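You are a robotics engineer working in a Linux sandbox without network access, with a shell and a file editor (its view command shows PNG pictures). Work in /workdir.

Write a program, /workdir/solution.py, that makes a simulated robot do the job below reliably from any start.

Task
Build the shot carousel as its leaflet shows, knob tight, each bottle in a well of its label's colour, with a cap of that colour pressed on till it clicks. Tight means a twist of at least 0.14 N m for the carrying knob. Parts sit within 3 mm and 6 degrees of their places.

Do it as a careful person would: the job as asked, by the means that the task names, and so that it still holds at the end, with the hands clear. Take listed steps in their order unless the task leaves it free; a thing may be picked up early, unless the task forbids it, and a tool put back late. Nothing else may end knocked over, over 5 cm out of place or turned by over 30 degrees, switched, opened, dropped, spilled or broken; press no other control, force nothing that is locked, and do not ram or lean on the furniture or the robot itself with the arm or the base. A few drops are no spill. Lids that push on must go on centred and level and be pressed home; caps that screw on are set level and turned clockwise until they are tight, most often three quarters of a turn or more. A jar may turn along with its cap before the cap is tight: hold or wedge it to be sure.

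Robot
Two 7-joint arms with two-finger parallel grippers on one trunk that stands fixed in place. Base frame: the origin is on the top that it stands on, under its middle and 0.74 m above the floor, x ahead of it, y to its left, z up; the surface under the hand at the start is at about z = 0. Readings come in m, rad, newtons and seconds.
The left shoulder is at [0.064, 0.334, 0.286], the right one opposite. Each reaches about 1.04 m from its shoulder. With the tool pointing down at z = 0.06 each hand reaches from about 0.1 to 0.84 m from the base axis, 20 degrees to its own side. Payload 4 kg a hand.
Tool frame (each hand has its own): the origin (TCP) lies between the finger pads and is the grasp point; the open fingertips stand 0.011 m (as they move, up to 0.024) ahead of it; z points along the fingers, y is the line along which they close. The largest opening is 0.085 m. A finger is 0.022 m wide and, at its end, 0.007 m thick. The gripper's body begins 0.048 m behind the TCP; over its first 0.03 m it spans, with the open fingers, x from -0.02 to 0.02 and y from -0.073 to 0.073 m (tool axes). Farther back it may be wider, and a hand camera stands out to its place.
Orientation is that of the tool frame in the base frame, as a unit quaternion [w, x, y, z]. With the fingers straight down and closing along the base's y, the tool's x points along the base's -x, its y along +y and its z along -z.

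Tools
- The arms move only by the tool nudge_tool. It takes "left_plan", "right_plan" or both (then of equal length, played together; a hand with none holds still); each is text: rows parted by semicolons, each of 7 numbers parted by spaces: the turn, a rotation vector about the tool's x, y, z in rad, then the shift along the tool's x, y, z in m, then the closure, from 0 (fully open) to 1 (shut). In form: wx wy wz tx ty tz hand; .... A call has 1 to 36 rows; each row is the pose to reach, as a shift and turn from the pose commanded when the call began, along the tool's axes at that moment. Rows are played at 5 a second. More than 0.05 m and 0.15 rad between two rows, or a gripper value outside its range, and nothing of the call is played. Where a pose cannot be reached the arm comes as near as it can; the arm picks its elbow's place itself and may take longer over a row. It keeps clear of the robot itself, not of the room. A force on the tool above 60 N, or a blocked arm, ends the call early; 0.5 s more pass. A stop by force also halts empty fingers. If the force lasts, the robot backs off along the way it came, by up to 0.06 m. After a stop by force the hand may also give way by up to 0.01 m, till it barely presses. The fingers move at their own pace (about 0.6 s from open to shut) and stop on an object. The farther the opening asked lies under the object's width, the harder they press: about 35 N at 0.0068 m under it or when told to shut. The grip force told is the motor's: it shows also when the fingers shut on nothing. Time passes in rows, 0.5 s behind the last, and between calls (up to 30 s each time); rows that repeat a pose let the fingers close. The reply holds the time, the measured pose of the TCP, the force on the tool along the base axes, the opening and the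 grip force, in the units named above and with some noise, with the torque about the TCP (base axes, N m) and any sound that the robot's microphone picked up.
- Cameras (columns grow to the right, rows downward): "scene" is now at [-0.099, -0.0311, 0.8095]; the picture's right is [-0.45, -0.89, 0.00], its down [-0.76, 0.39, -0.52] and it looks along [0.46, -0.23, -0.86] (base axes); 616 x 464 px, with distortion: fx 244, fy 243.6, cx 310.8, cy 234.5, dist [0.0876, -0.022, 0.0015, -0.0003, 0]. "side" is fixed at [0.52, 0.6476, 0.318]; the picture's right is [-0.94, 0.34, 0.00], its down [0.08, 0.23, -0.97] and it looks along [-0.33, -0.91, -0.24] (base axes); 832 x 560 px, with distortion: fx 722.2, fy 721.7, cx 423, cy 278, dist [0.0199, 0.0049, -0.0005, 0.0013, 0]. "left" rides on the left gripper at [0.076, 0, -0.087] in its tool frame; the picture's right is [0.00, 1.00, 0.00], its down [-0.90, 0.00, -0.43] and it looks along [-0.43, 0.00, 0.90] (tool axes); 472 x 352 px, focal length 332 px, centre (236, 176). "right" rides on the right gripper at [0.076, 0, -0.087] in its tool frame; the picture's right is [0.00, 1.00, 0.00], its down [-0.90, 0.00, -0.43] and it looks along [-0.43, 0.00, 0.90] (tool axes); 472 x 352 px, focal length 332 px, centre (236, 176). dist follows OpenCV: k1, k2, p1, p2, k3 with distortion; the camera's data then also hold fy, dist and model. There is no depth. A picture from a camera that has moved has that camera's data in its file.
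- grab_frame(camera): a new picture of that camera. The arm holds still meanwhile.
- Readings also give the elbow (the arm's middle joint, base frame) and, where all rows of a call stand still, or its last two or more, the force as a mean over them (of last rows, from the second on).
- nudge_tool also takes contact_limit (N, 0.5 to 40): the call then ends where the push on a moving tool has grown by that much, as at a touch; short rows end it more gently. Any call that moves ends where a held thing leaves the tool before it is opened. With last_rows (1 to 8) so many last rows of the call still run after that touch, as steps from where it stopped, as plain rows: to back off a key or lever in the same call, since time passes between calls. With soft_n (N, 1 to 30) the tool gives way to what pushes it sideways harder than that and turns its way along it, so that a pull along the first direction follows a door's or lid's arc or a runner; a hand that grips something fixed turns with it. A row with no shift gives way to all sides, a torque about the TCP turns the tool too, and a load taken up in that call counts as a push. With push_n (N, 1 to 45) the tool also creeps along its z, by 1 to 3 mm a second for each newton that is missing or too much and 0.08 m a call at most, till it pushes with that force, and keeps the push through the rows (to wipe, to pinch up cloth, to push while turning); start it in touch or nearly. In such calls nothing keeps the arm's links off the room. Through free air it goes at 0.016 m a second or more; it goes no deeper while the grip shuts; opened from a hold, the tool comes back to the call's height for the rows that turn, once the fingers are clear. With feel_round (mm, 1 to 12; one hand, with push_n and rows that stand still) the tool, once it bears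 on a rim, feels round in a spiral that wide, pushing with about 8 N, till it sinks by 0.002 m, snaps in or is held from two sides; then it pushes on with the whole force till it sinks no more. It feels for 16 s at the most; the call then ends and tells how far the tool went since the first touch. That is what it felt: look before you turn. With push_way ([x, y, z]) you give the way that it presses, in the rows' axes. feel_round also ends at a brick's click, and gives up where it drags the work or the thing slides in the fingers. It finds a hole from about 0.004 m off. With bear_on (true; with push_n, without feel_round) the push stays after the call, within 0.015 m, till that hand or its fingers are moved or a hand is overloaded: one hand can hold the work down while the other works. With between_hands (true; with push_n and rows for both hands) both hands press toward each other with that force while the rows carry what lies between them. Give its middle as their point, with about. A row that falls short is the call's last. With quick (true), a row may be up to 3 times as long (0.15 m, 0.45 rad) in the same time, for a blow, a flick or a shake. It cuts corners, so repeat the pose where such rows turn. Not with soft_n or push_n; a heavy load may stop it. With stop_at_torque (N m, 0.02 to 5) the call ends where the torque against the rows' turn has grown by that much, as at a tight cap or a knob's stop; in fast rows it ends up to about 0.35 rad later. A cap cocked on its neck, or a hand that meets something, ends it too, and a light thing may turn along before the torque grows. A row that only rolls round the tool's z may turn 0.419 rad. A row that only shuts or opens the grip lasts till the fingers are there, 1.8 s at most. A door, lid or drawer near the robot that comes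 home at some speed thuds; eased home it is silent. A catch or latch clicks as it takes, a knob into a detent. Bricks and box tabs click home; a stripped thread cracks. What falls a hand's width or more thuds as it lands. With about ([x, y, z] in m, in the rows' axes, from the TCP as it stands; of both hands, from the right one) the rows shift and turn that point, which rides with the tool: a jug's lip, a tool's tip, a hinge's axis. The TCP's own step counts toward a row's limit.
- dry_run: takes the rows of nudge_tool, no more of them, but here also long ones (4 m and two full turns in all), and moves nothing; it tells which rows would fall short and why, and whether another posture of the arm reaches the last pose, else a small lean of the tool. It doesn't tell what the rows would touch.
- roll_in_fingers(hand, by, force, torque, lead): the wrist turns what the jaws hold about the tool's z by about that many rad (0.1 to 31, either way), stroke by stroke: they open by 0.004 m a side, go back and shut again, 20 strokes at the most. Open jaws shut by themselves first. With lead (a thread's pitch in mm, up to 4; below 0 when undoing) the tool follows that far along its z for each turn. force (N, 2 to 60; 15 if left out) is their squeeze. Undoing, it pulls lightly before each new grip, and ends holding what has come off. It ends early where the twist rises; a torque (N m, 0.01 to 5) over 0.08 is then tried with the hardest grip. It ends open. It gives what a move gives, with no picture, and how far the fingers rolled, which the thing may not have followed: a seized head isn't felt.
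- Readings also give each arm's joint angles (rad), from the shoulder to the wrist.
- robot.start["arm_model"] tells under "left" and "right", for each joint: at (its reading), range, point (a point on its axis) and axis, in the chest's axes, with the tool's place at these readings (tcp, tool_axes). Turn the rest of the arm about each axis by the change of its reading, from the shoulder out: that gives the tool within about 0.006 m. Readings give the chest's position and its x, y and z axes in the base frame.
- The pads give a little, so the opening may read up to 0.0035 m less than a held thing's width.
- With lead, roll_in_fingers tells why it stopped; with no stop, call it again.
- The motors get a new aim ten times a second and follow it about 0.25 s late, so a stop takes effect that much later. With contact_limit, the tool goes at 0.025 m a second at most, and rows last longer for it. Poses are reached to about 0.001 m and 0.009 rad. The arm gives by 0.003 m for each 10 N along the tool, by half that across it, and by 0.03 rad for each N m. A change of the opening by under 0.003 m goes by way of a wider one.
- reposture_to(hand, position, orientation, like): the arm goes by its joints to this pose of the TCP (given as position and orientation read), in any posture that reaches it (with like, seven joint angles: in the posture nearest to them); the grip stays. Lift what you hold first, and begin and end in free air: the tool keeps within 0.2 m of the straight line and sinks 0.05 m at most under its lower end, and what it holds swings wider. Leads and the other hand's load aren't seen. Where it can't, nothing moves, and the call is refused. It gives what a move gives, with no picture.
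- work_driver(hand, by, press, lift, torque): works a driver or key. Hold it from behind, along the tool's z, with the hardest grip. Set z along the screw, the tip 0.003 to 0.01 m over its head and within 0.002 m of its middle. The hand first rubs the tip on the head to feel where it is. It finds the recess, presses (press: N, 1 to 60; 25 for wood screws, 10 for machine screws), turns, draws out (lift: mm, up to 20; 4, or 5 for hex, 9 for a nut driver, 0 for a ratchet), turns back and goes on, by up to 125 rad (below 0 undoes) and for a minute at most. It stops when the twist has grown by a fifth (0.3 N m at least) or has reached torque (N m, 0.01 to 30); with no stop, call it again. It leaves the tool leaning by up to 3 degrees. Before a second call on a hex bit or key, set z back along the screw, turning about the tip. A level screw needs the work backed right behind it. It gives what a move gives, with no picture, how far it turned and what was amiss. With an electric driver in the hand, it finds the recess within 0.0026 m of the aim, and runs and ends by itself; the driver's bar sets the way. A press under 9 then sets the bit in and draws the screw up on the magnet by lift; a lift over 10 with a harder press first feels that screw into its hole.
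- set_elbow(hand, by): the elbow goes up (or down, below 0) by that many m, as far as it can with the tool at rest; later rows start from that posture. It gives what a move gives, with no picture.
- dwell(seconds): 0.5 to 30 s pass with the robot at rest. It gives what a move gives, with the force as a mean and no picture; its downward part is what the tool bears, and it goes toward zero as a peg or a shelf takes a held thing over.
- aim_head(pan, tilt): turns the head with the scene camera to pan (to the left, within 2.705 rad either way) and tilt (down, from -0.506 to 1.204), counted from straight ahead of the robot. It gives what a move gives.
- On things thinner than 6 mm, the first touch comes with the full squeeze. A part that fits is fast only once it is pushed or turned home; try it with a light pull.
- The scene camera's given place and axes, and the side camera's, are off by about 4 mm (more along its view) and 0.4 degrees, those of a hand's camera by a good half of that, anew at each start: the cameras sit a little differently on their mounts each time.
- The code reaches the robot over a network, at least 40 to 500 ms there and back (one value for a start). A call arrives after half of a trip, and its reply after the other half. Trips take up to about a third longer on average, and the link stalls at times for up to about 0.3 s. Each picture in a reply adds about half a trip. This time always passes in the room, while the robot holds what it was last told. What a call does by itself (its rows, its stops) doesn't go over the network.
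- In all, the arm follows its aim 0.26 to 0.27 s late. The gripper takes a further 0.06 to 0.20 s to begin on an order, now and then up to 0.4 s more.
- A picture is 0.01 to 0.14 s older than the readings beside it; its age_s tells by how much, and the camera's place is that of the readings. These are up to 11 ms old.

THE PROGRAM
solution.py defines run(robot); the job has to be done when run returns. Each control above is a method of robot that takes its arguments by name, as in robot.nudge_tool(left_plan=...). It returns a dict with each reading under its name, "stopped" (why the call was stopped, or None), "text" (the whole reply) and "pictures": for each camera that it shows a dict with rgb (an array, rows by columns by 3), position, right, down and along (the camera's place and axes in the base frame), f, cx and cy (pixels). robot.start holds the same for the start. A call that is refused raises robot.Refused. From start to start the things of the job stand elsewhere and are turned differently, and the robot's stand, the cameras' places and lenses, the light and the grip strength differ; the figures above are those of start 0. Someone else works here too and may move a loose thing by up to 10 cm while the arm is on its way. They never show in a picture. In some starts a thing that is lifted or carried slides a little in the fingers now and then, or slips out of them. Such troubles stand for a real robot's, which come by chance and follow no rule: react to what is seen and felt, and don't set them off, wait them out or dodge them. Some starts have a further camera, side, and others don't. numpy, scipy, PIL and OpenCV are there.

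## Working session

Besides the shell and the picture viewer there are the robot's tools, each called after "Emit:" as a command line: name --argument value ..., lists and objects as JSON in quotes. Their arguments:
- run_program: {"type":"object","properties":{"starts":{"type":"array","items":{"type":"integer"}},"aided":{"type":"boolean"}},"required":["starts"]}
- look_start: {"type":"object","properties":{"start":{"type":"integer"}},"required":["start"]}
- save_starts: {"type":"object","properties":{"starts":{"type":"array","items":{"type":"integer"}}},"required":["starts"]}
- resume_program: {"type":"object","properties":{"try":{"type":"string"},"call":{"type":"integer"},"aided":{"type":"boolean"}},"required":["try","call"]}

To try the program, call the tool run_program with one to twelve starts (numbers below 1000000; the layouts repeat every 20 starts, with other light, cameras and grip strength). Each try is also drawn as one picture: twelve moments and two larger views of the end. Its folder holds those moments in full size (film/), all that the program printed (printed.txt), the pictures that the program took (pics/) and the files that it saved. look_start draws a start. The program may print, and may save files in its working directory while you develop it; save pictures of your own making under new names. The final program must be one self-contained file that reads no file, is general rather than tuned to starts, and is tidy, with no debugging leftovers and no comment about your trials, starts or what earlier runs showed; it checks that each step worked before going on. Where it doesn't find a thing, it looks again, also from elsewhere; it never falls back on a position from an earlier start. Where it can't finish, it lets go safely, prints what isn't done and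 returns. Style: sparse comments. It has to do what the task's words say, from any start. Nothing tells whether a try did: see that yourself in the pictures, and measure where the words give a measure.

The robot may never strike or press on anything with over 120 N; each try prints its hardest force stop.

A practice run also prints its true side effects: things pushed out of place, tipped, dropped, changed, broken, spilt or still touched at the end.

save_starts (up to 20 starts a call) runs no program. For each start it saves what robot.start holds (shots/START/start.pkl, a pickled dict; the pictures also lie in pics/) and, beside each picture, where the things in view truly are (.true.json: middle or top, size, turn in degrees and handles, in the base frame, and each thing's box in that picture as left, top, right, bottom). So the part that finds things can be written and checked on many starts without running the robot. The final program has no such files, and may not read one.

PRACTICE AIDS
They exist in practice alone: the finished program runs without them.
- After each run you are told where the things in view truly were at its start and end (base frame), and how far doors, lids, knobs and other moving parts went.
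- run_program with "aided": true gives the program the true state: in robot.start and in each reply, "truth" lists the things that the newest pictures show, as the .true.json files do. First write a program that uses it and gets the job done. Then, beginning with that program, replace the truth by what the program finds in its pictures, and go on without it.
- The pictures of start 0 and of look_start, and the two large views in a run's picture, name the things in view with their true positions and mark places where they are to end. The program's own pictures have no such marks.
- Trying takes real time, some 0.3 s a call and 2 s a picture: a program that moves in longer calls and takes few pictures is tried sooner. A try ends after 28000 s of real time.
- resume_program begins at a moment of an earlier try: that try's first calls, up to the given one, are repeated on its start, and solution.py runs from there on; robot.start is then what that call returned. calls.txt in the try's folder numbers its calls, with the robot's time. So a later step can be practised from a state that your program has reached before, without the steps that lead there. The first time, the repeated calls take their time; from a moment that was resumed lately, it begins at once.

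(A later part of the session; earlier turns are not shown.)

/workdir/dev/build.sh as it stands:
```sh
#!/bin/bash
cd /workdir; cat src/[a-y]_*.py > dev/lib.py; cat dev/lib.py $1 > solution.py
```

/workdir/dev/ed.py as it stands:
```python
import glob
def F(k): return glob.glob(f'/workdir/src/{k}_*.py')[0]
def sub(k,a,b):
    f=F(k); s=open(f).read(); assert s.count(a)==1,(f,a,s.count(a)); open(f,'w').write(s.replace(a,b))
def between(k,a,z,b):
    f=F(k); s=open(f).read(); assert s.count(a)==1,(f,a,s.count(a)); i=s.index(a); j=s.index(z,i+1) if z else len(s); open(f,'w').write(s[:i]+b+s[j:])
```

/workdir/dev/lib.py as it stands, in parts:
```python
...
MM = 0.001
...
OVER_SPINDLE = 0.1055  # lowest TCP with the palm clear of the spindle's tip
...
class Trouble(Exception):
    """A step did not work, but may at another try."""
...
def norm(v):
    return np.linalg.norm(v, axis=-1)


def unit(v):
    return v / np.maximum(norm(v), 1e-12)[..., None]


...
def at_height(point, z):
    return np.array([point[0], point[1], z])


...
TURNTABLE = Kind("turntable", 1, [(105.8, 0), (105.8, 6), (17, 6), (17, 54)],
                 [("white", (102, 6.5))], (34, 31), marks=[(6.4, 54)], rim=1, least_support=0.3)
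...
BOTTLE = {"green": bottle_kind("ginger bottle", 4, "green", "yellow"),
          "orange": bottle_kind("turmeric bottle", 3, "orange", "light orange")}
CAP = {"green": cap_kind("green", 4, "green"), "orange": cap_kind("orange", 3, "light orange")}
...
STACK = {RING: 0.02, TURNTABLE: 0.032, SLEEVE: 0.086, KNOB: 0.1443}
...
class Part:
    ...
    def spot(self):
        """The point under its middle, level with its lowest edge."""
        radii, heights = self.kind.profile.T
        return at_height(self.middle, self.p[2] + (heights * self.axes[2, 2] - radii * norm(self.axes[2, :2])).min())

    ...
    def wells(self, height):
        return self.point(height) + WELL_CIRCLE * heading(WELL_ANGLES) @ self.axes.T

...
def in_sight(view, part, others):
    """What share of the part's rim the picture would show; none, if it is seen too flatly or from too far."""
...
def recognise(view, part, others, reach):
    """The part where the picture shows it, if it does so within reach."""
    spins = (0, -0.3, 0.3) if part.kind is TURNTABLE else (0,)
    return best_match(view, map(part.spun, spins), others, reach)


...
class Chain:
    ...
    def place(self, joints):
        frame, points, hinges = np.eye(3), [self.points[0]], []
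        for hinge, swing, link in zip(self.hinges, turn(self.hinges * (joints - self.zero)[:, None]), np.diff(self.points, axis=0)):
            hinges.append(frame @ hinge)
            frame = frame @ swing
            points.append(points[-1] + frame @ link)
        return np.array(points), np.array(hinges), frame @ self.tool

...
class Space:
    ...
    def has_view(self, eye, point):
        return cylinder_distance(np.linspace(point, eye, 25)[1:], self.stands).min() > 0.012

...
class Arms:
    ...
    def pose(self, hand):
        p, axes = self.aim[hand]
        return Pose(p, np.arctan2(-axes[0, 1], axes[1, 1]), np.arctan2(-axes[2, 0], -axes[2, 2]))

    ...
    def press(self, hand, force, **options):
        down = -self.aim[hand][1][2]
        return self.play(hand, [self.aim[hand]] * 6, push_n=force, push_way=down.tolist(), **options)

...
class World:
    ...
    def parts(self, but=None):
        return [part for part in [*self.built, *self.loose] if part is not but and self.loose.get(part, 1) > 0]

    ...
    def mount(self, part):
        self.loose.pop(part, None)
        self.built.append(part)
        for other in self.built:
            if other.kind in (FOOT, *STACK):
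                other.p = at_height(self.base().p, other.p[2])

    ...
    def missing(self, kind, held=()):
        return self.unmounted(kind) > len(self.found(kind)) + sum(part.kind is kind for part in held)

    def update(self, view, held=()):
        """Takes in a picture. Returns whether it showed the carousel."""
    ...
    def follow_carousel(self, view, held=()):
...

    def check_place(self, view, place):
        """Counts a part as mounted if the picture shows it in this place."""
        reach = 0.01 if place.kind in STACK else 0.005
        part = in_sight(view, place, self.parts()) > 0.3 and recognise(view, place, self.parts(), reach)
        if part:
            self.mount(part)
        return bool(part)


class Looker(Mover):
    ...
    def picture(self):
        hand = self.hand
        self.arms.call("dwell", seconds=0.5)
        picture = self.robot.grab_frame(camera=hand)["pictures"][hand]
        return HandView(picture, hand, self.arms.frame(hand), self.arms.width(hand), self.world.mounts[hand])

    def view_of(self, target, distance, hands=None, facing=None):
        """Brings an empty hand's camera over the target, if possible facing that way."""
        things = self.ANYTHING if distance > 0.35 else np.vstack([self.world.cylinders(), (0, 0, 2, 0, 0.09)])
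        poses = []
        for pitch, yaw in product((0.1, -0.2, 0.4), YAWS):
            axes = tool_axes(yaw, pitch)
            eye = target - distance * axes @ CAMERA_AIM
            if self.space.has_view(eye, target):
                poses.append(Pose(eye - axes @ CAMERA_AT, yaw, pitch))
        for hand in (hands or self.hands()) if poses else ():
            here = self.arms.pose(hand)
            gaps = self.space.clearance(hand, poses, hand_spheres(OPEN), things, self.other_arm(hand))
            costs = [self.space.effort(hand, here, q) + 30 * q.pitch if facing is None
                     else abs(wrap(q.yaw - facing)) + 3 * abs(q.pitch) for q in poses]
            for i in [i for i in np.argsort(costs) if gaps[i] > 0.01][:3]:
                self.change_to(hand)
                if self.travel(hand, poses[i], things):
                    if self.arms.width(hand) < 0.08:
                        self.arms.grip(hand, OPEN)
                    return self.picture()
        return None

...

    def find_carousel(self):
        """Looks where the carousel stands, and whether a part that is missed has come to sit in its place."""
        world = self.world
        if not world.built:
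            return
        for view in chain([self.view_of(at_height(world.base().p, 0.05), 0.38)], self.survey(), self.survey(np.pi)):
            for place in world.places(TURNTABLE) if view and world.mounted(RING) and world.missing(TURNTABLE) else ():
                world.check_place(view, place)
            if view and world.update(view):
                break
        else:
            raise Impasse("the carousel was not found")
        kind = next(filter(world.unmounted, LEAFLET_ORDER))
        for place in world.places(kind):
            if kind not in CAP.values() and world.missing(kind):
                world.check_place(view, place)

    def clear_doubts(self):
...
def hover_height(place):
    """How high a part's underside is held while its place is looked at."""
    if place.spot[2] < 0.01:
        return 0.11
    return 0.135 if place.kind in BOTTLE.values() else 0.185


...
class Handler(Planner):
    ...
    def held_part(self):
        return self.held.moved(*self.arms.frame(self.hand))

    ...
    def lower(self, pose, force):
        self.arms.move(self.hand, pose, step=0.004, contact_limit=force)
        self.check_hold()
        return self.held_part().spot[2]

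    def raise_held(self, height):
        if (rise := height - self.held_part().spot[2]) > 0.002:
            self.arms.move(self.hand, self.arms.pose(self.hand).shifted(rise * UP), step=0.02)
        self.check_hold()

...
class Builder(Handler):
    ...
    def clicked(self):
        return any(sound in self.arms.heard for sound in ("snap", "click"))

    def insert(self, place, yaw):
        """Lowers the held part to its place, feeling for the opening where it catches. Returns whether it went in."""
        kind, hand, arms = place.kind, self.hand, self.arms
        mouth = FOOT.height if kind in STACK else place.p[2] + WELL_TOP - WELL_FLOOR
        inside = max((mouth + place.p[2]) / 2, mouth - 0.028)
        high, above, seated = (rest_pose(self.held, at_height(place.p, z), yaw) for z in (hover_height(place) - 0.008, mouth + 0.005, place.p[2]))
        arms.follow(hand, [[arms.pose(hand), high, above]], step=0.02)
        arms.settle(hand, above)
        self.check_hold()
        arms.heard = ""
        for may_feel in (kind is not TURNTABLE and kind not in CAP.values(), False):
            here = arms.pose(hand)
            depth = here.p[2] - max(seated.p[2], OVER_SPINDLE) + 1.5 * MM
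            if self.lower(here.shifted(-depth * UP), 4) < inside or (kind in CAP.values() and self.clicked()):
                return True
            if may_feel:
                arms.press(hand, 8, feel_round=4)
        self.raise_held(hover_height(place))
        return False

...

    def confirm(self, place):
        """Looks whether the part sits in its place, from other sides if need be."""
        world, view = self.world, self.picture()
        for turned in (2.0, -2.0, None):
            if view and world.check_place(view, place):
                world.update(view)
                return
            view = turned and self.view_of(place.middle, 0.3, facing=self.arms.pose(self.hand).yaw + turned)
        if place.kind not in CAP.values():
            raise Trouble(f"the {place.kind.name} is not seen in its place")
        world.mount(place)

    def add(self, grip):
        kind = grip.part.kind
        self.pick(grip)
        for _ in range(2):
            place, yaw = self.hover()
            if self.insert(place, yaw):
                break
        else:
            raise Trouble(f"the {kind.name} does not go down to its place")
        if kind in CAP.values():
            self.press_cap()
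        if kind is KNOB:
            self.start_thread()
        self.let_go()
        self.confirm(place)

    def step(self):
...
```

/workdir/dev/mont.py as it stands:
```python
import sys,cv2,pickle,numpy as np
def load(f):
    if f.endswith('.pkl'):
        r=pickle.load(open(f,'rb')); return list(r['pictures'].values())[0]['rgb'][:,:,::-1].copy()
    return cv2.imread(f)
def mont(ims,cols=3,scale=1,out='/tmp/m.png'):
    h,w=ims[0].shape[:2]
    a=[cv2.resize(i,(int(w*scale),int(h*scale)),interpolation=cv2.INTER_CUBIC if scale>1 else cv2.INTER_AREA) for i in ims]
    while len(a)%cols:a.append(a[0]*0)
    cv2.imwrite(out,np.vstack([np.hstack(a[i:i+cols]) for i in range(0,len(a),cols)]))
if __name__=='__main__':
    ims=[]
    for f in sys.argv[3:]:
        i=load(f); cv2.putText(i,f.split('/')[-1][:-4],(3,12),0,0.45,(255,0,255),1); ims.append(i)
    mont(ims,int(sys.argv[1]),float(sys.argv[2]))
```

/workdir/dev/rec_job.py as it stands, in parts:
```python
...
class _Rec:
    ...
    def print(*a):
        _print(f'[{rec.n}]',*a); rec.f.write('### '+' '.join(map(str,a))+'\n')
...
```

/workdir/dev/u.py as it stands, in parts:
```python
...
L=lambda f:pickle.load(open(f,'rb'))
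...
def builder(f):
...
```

```bash
cd /workdir && dev/lg 024_start43 122 200 150 | sed 's/ E\[[^]]*\]//'
```

```text
122 try_spot/let_go/withdraw/move t243 l [319.7, -96.5, 136.9] F[0.1, 0.0, 0.8] Tz0.01 w38.5  
124 set_down/<genexpr>/try_spot/picture PIC held=None
126 pick/make_sure/approach/travel t252 l [321.7, 298.8, 143.7] F[0.4, -0.3, -0.8] Tz-0.01 w50.4  
128 pick/make_sure/approach/picture PIC held=None
129 step/pick/reach_round/move t260 l [320.8, 297.7, 53.9] F[-0.7, -0.6, 0.2] Tz0.01 w50.4  
130 step/pick/close_on/grip t261 l [321.1, 297.5, 54.1] F[-0.3, -1.5, 0.3] Tz-0.09 w34.2  
131 advance/step/pick/move t263 l [321.5, 298.7, 165.8] F[-0.8, -0.7, -3.1] Tz-0.02 w34.2  
133 hover/<genexpr>/carry/travel t267 l [351.0, 71.0, 239.9] F[0.8, -0.7, -3.5] Tz-0.02 w34.2  
135 step/hover/look_at_held/picture PIC held=('turntable', [-0.5, 0.0, 54.1], -0.002)
136 run/advance/step/insert t272 l [352.6, 70.4, 209.0] F[0.6, 0.2, -3.2] Tz-0.04 w34.2  
137 step/insert/settle/move t273 l [352.5, 70.5, 208.9] F[0.2, -0.5, -2.9] Tz0.01 w34.2  
138 step/insert/settle/move t274 l [351.1, 70.5, 210.2] F[0.2, 0.1, -4.0] Tz-0.01 w34.2  
139 step/insert/settle/move t275 l [351.4, 70.6, 208.6] F[0.3, -0.6, -3.4] Tz-0.02 w34.2  
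140 step/insert/lower/move t278 l [351.4, 69.6, 186.9] F[-2.0, -1.8, -2.5] Tz0.02 w34.2  STOP8: touch
141 step/insert/lower/move t280 l [351.4, 69.7, 177.4] F[-0.9, -3.0, -2.7] Tz-0.01 w34.2  STOP5: touch
142 step/insert/raise_held/move t282 l [351.8, 70.2, 239.5] F[0.0, 1.2, -3.3] Tz0.0 w34.2  
144 hover/<genexpr>/carry/travel t284 l [351.8, 71.4, 239.2] F[0.6, -0.5, -3.0] Tz0.03 w34.2  
146 step/hover/look_at_held/picture PIC held=('turntable', [-1.1, 0.0, 53.7], -0.002)
147 run/advance/step/insert t288 l [351.9, 71.5, 209.7] F[-0.8, -0.1, -2.3] Tz-0.01 w34.2  
148 step/insert/settle/move t289 l [352.2, 71.4, 208.9] F[0.8, 0.4, -3.3] Tz-0.04 w34.2  
149 step/insert/settle/move t290 l [352.2, 71.4, 209.0] F[0.5, -0.4, -3.8] Tz0.0 w34.2  
150 step/insert/settle/move t291 l [350.9, 70.5, 209.7] F[0.0, -0.7, -3.2] Tz-0.03 w34.2  
151 step/insert/settle/move t293 l [351.0, 70.6, 209.6] F[0.0, -0.2, -4.0] Tz-0.01 w34.2  
152 step/insert/settle/move t294 l [352.2, 70.6, 209.7] F[0.6, 0.3, -3.9] Tz0.01 w34.2  
153 step/insert/lower/move t296 l [350.7, 69.4, 186.7] F[-0.3, -1.0, -4.1] Tz-0.02 w34.2  STOP9: touch
154 step/insert/lower/move t298 l [350.8, 70.3, 187.0] F[0.0, -2.3, -3.1] Tz-0.01 w34.2  STOP3: touch
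155 step/insert/raise_held/move t300 l [351.8, 71.0, 238.6] F[-0.9, 0.7, -3.6] Tz0.01 w34.2  
### Trying again: the turntable does not go down to its place.
157 <genexpr>/try_spot/carry/travel t305 l [321.4, 306.1, 164.1] F[0.5, 0.2, -3.2] Tz0.0 w34.2  
159 <genexpr>/try_spot/look_at_held/picture PIC held=('turntable', [-2.2, 0.0, 53.9], 0.017)
161 <genexpr>/try_spot/carry/travel t310 l [361.7, 305.2, 165.7] F[-0.5, 0.2, -3.4] Tz0.02 w34.2  
163 <genexpr>/try_spot/look_at_held/picture PIC held=('turntable', [-1.9, 0.0, 54.0], 0.017)
164 try_spot/<genexpr>/lower/move t321 l [361.5, 305.1, 54.2] F[-0.4, -0.3, -2.2] Tz-0.04 w34.2  STOP31: touch
165 <genexpr>/try_spot/let_go/grip t322 l [361.7, 305.0, 54.2] F[-0.3, 1.0, 0.3] Tz-0.01 w43.5  
166 try_spot/let_go/withdraw/move t324 l [360.3, 303.9, 145.1] F[0.7, 0.8, 0.6] Tz0.02 w43.5  
168 set_down/<genexpr>/try_spot/picture PIC held=None
170 advance/find_carousel/view_of/travel t330 l [347.9, 72.0, 325.9] F[0.3, -0.1, -0.6] Tz-0.04 w43.5  
171 advance/find_carousel/view_of/grip t332 l [347.9, 72.4, 326.0] F[0.9, 0.1, 0.3] Tz-0.01 w85.2  
173 advance/find_carousel/view_of/picture PIC held=None
175 pick/make_sure/approach/travel t338 l [362.4, 308.2, 144.0] F[-0.8, -0.3, 0.3] Tz0.03 w49.7  
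177 pick/make_sure/approach/picture PIC held=None
178 step/pick/reach_round/move t346 l [360.6, 306.2, 55.0] F[0.0, 0.3, 0.1] Tz-0.02 w49.7  
179 pick/close_on/settle/move t348 l [361.7, 304.7, 54.2] F[0.2, 0.1, -0.7] Tz-0.01 w49.7  
180 step/pick/close_on/grip t350 l [361.5, 304.8, 54.1] F[-0.5, -0.5, -0.5] Tz-0.1 w32.3  
181 advance/step/pick/move t352 l [360.6, 306.1, 165.2] F[0.5, 0.4, -3.5] Tz-0.05 w32.3  
183 hover/<genexpr>/carry/travel t356 l [349.4, 71.7, 239.5] F[-0.5, -0.5, -4.7] Tz-0.01 w32.3  
185 step/hover/look_at_held/picture PIC held=('turntable', [0.3, 0.0, 53.9], 0.002)
186 run/advance/step/insert t360 l [350.7, 71.3, 209.9] F[-0.7, -0.5, -4.2] Tz0.0 w32.3  
187 step/insert/settle/move t362 l [350.5, 70.3, 209.6] F[-0.3, 0.5, -3.4] Tz0.01 w32.3  
188 step/insert/lower/move t368 l [350.9, 69.8, 109.6] F[-1.5, 0.2, -3.4] Tz-0.01 w32.3  STOP28: touch
189 advance/step/let_go/grip t370 l [351.4, 70.3, 110.5] F[0.0, -0.3, 0.3] Tz0.0 w43.9  
190 step/let_go/withdraw/move t372 l [350.5, 69.7, 200.6] F[0.2, 0.0, 0.2] Tz-0.01 w43.9  
192 advance/step/confirm/picture PIC held=None
194 pick/make_sure/approach/travel t378 l [319.9, -95.9, 136.5] F[0.3, 0.4, -0.5] Tz0.02 w43.9  
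196 pick/make_sure/approach/picture PIC held=None
197 step/pick/reach_round/move t386 l [320.3, -96.6, 47.2] F[0.6, 0.3, -0.8] Tz0.02 w43.9  
198 step/pick/close_on/grip t387 l [320.3, -96.7, 47.1] F[-0.2, 0.3, 0.5] Tz-0.02 w28.2  
199 advance/step/pick/move t390 l [320.8, -95.3, 157.8] F[-0.4, 0.2, -0.5] Tz0.0 w28.2  
```

```bash
cd /workdir && S='s/ E\[[^]]*\]//; s/Tz[^ ]* //'; dev/lg 024_start49 122 140 150 | sed "$S"; cat > dev/t_foot.py <<'E'
from u import *
for d in sys.argv[1:]:
    last=None
    for f in sorted(glob.glob(f'/workdir/runs/{d}/g*.pkl')):
        s=L(f)['state']
        if s['built']:
            p=s['built'][0][1]
            if last is None or norm(p-last)>.002: print(d,f[-8:-4],len(s['built']),(p[:2]*1000).round(1),s['where'][-30:])
            last=p
E
dev/py dev/t_foot.py 024_start47 024_start49;  dev/lg 024_start43 476 484 150 | sed "$S"; dev/lg 024_start44 110 117 150 | sed "$S"
```

```text
122 advance/step/pick/move t254 l [322.9, 352.8, 164.3] F[0.4, 0.2, -3.5] w32.4  
124 hover/<genexpr>/carry/travel t258 l [314.5, 114.2, 240.9] F[0.6, 1.0, -3.5] w32.4  
126 step/hover/look_at_held/picture PIC held=('turntable', [1.2, 0.0, 54.3], -0.006)
127 run/advance/step/insert t262 l [314.5, 114.1, 208.8] F[0.3, 0.9, -3.5] w32.4  
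128 step/insert/settle/move t264 l [315.4, 114.5, 208.7] F[0.3, 0.5, -3.6] w32.4  
129 step/insert/lower/move t266 l [315.2, 115.5, 189.8] F[-1.3, -1.2, -3.3] w32.4  STOP8: touch
130 step/insert/lower/move t268 l [315.3, 114.4, 188.7] F[0.2, -1.0, -2.5] w32.4  STOP3: touch
131 step/insert/raise_held/move t270 l [315.7, 115.0, 239.4] F[0.6, -0.1, -3.0] w32.4  
133 hover/<genexpr>/carry/travel t271 l [315.6, 115.2, 238.9] F[1.4, 0.7, -4.1] w32.4  
135 step/hover/look_at_held/picture PIC held=('turntable', [0.6, 0.0, 53.9], -0.006)
136 run/advance/step/insert t276 l [315.5, 114.6, 208.6] F[-0.2, -0.4, -3.3] w32.4  
137 step/insert/lower/move t278 l [315.2, 115.1, 189.1] F[-0.4, -1.2, -2.4] w32.4  STOP8: touch
138 step/insert/lower/move t280 l [314.1, 115.6, 189.3] F[-0.2, -0.8, -2.0] w32.4  STOP3: touch
139 step/insert/raise_held/move t282 l [314.8, 114.7, 240.1] F[-0.3, 0.2, -4.4] w32.4  
### Trying again: the turntable does not go down to its place.
024_start47 0079 1 [281.3 -47.9] ick/make_sure/approach/picture
024_start47 0107 2 [278.4 -41.8] ick/make_sure/approach/picture
024_start49 0078 1 [319.4 106.9] ick/make_sure/approach/picture
024_start49 0101 2 [314.6 112. ] ick/make_sure/approach/picture
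024_start49 0114 2 [315.4 114.3] own/<genexpr>/try_spot/picture
024_start49 0157 2 [314.4 112.2] ick/make_sure/approach/picture
477 pick/make_sure/approach/travel t990 l [247.6, -128.0, 119.2] F[0.0, 0.4, 0.9] w46.9  
479 pick/make_sure/approach/picture PIC held=None
480 step/pick/reach_round/move t998 l [247.8, -126.7, 29.5] F[-0.1, -1.5, -0.6] w46.9  
481 pick/close_on/settle/move t999 l [248.7, -126.7, 28.5] F[-0.4, 0.4, 0.4] w46.9  
482 step/pick/close_on/grip t1001 l [248.7, -126.7, 28.5] F[-0.7, -0.4, -0.4] w0.0  
483 step/pick/close_on/grip t1002 l [248.6, -126.7, 28.4] F[-0.7, 0.6, 1.1] w46.7  
### Trying again: the fingers did not close on the green cap.
484 advance/get_clear/withdraw/move t1004 l [247.3, -128.1, 119.7] F[0.1, -1.1, 1.2] w46.4  
111 pick/make_sure/approach/travel t187 l [327.5, 336.4, 144.1] F[0.2, -0.7, 0.5] w49.9  
113 pick/make_sure/approach/picture PIC held=None
114 step/pick/reach_round/move t194 l [327.8, 336.5, 53.7] F[0.9, 0.3, 0.1] w49.9  
115 step/pick/close_on/grip t196 l [328.0, 336.6, 53.8] F[-0.1, -0.3, 0.7] w0.0  
116 step/pick/close_on/grip t197 l [328.0, 336.5, 53.8] F[0.9, -0.3, -0.3] w50.1  
### Trying again: the fingers did not close on the turntable.
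117 advance/get_clear/withdraw/move t199 l [328.3, 337.1, 144.6] F[-0.1, 0.0, -0.5] w50.1  
```

```bash
cd /workdir && S='s/ E\[[^]]*\]//; s/Tz[^ ]* //'; dev/lg 024_start47 80 103 150 | sed "$S"; dev/lg 024_start49 80 98 150 | sed "$S"; grep -h "insert/press" runs/024*/log.txt | wc -l;  grep "insert/press" runs/024*/log.txt runs/018*/log.txt | cut -c1-170 | sed "$S"
```

```text
80 step/pick/reach_round/move t134 l [391.9, 167.5, 24.4] F[-0.5, 0.4, 0.3] w71.3  
81 pick/close_on/settle/move t135 l [391.3, 168.5, 23.5] F[-0.1, 0.4, -0.1] w71.3  
82 pick/close_on/settle/move t136 l [391.3, 168.5, 23.5] F[-0.1, -0.1, 0.5] w71.3  
83 pick/close_on/settle/move t137 l [390.5, 169.5, 23.6] F[0.7, 0.8, -0.5] w71.3  
84 step/pick/close_on/grip t139 l [390.6, 169.5, 23.6] F[0.3, 0.0, 0.3] w55.5  
85 advance/step/pick/move t141 l [391.1, 167.7, 136.7] F[-0.5, 0.5, -0.6] w55.5  
87 hover/<genexpr>/carry/travel t144 l [280.6, -48.8, 211.5] F[-0.5, 0.1, -0.5] w55.5  
89 step/hover/look_at_held/picture PIC held=('bearing ring', [-0.1, 0.0, 23.6], 0.001)
90 run/advance/step/insert t148 l [282.5, -48.0, 181.6] F[-0.1, -0.1, -0.7] w55.5  
91 step/insert/settle/move t148 l [282.7, -48.1, 180.5] F[0.7, 0.5, -0.9] w55.5  
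92 step/insert/settle/move t149 l [281.4, -48.1, 179.5] F[0.3, -0.5, -0.5] w55.5  
93 step/insert/settle/move t150 l [282.6, -47.9, 179.4] F[-0.6, -0.2, 0.2] w55.5  
94 step/insert/lower/move t153 l [281.4, -48.2, 157.3] F[-0.2, 0.1, 0.9] w55.5  STOP9: touch
95 advance/step/insert/press t173 l [277.8, -41.8, 101.4] F[-1.0, -2.8, 7.6] w55.5  
96 step/insert/lower/move t175 l [278.0, -41.3, 101.4] F[0.5, -2.2, 3.1] w55.5  
97 advance/step/let_go/grip t176 l [277.9, -40.9, 101.2] F[1.2, -2.7, 4.1] w65.6  
98 step/let_go/withdraw/move t178 l [275.6, -39.5, 189.3] F[0.7, 0.3, 0.4] w65.6  
100 advance/step/confirm/picture PIC held=None
101 park/travel/straighten/reposture t186 l [300.9, 533.3, 439.9] F[-0.5, 0.6, -0.5] w65.6  
103 approach/change_to/park/travel t187 l [301.2, 532.3, 439.7] F[0.1, 0.2, -0.5] w65.6  
80 step/pick/close_on/grip t150 l [488.2, 278.7, 22.9] F[0.0, 0.0, 0.6] w55.8  
81 advance/step/pick/move t153 l [489.0, 277.3, 133.2] F[-0.2, 0.2, -0.7] w55.8  
83 hover/<genexpr>/carry/travel t156 l [320.1, 105.8, 208.8] F[0.4, 0.4, 0.5] w55.8  
85 step/hover/look_at_held/picture PIC held=('bearing ring', [-0.1, 0.0, 22.9], 0.003)
86 run/advance/step/insert t161 l [319.2, 107.1, 176.1] F[0.8, 0.0, 0.0] w55.8  
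87 step/insert/settle/move t162 l [320.4, 106.8, 177.8] F[-1.0, 0.6, -0.2] w55.8  
88 step/insert/settle/move t163 l [319.4, 106.2, 176.5] F[0.0, -0.3, 0.3] w55.8  
89 step/insert/settle/move t164 l [319.9, 107.6, 177.4] F[-0.5, 0.8, -0.8] w55.8  
90 step/insert/settle/move t165 l [320.1, 106.5, 177.1] F[-0.1, -0.1, -0.6] w55.8  
91 step/insert/lower/move t168 l [321.3, 106.7, 157.2] F[-1.2, 0.4, -1.0] w55.8  STOP8: touch
92 advance/step/insert/press t191 l [315.2, 112.0, 102.0] F[-1.9, 0.3, -0.2] w55.8  STOP6: it sank and bears again, or is held fro
93 step/insert/lower/move t192 l [315.2, 112.0, 104.0] F[-2.6, 0.1, -1.4] w55.8  
94 advance/step/let_go/grip t194 l [316.1, 112.1, 104.2] F[-0.2, 0.0, -0.1] w65.2  
95 step/let_go/withdraw/move t196 l [314.3, 111.2, 195.8] F[-1.1, 0.2, -0.4] w65.2  
97 advance/step/confirm/picture PIC held=None
5
runs/024_start40/log.txt:89 advance/step/insert/press t159 l [182.6, -168.4, 101.4] F[-0.5, -0.4, -0.4] w54.1  stopped in row 6 (left hand): it sank and 
runs/024_start43/log.txt:209 advance/step/insert/press t418 l [349.4, 68.6, 132.6] F[-0.6, 1.2, -0.1] w28.2  stopped in row 6 (left hand): it sank and
runs/024_start47/log.txt:95 advance/step/insert/press t173 l [277.8, -41.8, 101.4] F[-1.0, -2.8, 7.6] w55.5  
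runs/024_start48/log.txt:164 advance/step/insert/press t325 r [341.0, 54.6, 127.6] F[-0.4, 8.5, 5.6] w26.3  
runs/024_start49/log.txt:92 advance/step/insert/press t191 l [315.2, 112.0, 102.0] F[-1.9, 0.3, -0.2] w55.8  stopped in row 6 (left hand): it sank and
runs/018_start30/log.txt:95 advance/step/insert/press t150 l [314.3, 92.0, 101.5] F[0.5, -1.7, 9.4] w55.9  
runs/018_start34/log.txt:155 advance/step/insert/press t316 r [296.3, 97.6, 134.5] F[0.0, 0.1, -0.6] w27.4  stopped in row 6 (right hand): it sank and bears again, 
runs/018_start35/log.txt:171 advance/step/insert/press t304 r [340.0, -340.8, 132.7] F[0.2, 2.2, 0.1] w26.7  stopped in row 6 (right hand): it sank and bears agai
```

```bash
cd /workdir && PYTHONPATH=dev python3 - <<'E'
from ed import *
between('g','    def check_place(',None,'''    def seen_at(self, view, place):
        reach = 0.01 if place.kind in STACK else 0.005
        return in_sight(view, place, self.parts()) > 0.3 and recognise(view, place, self.parts(), reach)

    def check_place(self, view, place):
        """Counts a part as mounted if the picture shows it in this place. From right above, a well looks like a bottle."""
        if place.kind in BOTTLE.values() and unit(view.eye - place.middle)[2] > 0.975:
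            return False
        if part := self.seen_at(view, place):
            self.mount(part)
        return bool(part)


''')
sub('h','''            if kind not in CAP.values() and world.missing(kind):
                world.check_place(view, place)
''','''            if kind not in CAP.values() and world.missing(kind) and world.seen_at(view, place):
                self.is_filled(place, view)
''')
sub('h','''    def find_carousel(self):''','''    def is_filled(self, place, view):
        """Looks whether a part sits in this place, from other sides if need be."""
        for turned in (2.0, -2.0, None):
            if view and self.world.check_place(view, place):
                self.world.update(view)
                return True
            view = turned and self.view_of(place.middle, 0.3, facing=self.arms.pose(self.hand).yaw + turned, steepest=0)
        return False

    def find_carousel(self):''')
sub('h','''facing=None):
        """Brings an empty''','''facing=None, steepest=0.4):
        """Brings an empty''')
sub('h','''            if self.space.has_view(eye, target):''','''            if pitch <= steepest and self.space.has_view(eye, target):''')
between('j','    def confirm(','    def add(','')
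sub('j','''        self.confirm(place)
''','''        if not self.is_filled(place, self.picture()):
            if kind not in CAP.values():
                raise Trouble(f"the {kind.name} is not seen in its place")
            self.world.mount(place)
''')
between('j','        for may_feel in','        self.raise_held(hover_height(place))','''        for attempt in range(3):
            entered = self.held_part().spot[2] < mouth - 0.004
            if attempt == 2 and kind is not TURNTABLE and kind not in CAP.values():
                arms.press(hand, 8, feel_round=2 if entered else 4)
            here = arms.pose(hand)
            goal = here._replace(p=at_height(here.p, max(seated.p[2], OVER_SPINDLE) - 1.5 * MM))
            if self.lower(goal, 8 if entered else 4) < inside or (kind in CAP.values() and self.clicked()):
                return True
''')
E
grep -n "view_of" src/*.py | cut -c1-170; grep -c "confirm/view_of/picture" runs/024*/log.txt | tr '\n' ' '; grep "confirm/view_of/picture" runs/024*/log.txt | cut -c1-100
```

```text
src/h_look.py:25:    def view_of(self, target, distance, hands=None, facing=None, steepest=0.4):
src/h_look.py:51:                if view := self.view_of(np.array([x, y, 0.02]), 0.42, HANDS if y > 0.05 else HANDS[::-1], facing):
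src/h_look.py:89:            views += filter(None, [self.view_of(spot, 0.25, [hand], away + roll) for roll in (1.1, np.pi, TAU - 1.1)])
src/h_look.py:101:            view = turned and self.view_of(place.middle, 0.3, facing=self.arms.pose(self.hand).yaw + turned, steepest=0)
src/h_look.py:109:        for view in chain([self.view_of(at_height(world.base().p, 0.05), 0.38)], self.survey(), self.survey(np.pi)):
src/h_look.py:128:                if view := self.view_of(part.middle, 0.36, facing=self.arms.pose(self.hand).yaw - 1.2 * np.sign(roll)):
runs/024_start40/log.txt:0 runs/024_start41/log.txt:0 runs/024_start42/log.txt:0 runs/024_start43/log.txt:0 runs/024_start44/log.txt:0 runs/024_start45/log.txt:0 runs/024_start46/log.txt:0 runs/024_start47/log.txt:1 runs/024_start48/log.txt:0 runs/024_start49/log.txt:0 runs/024_start47/log.txt:261 step/confirm/view_of/picture PIC held=None
```

```bash
cd /workdir && cat > /tmp/t5.py <<'E'
from u import *
from multiprocessing import Pool
R=np.load('/tmp/wells.npy'); S=R[(R[:,0]==0)&(R[:,2]>10)&(R[:,3]>0)]; print(np.sort(S[:,2]).round(1))
def one(d):
    cv2.setNumThreads(1); out=[]
    for f in sorted(glob.glob(d+'/g*.pkl')):
        s=L(f)['state']
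        if len(s['built'])<6 or len(s['built'])>12 or s['held']: continue
        b=builder(f); w=b.world; v=b.view
        if not w.follow_carousel(v): continue
        for pl in w.built[5:]:
            O=w.parts(but=pl); sg=in_sight(v,pl,O)
            if sg>.3 and in_sight(v,pl,[])==1: out.append((np.degrees(np.arccos(unit(v.eye-pl.middle)[2])),bool(recognise(v,pl,O,.005))))
    return out
R=np.array(sum(Pool(2).map(one,sorted(glob.glob('/workdir/runs/024_start*'))),[]))
for a,z in (0,10),(10,15),(15,20),(20,25),(25,30),(30,35),(35,90):
    S=R[(R[:,0]>=a)&(R[:,0]<z)]; print(a,z,len(S),S[:,1].sum())
E
dev/py /tmp/t5.py
```

```text
[10.3 10.3 10.7 11.5 11.6 11.7 25.7 26. ]
0 10 9 9.0
10 15 20 19.0
15 20 26 15.0
20 25 50 50.0
25 30 12 10.0
30 35 18 18.0
35 90 25 21.0
```

```bash
cd /workdir && PYTHONPATH=dev python3 - <<'E'
from ed import *
sub('h',', steepest=0.4',''); sub('h','pitch <= steepest and ',''); sub('h',', steepest=0','')
E
dev/py dev/t_plan.py 1 | cut -c1-200; dev/build.sh dev/rec_job.py; rm -rf /tmp/src025; cp -r src /tmp/src025
```

```text
1: be:r tu:r>s1 tu:r-0.2 sl:r kn:l(1.8,1.9) gi:l gi:l gi:r gi:r tu:r tu:r tu:r gr:r gr:r gr:l gr:l or:l or:l or:r-0.2 10s sim 416 rp4 x0 ref0
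```

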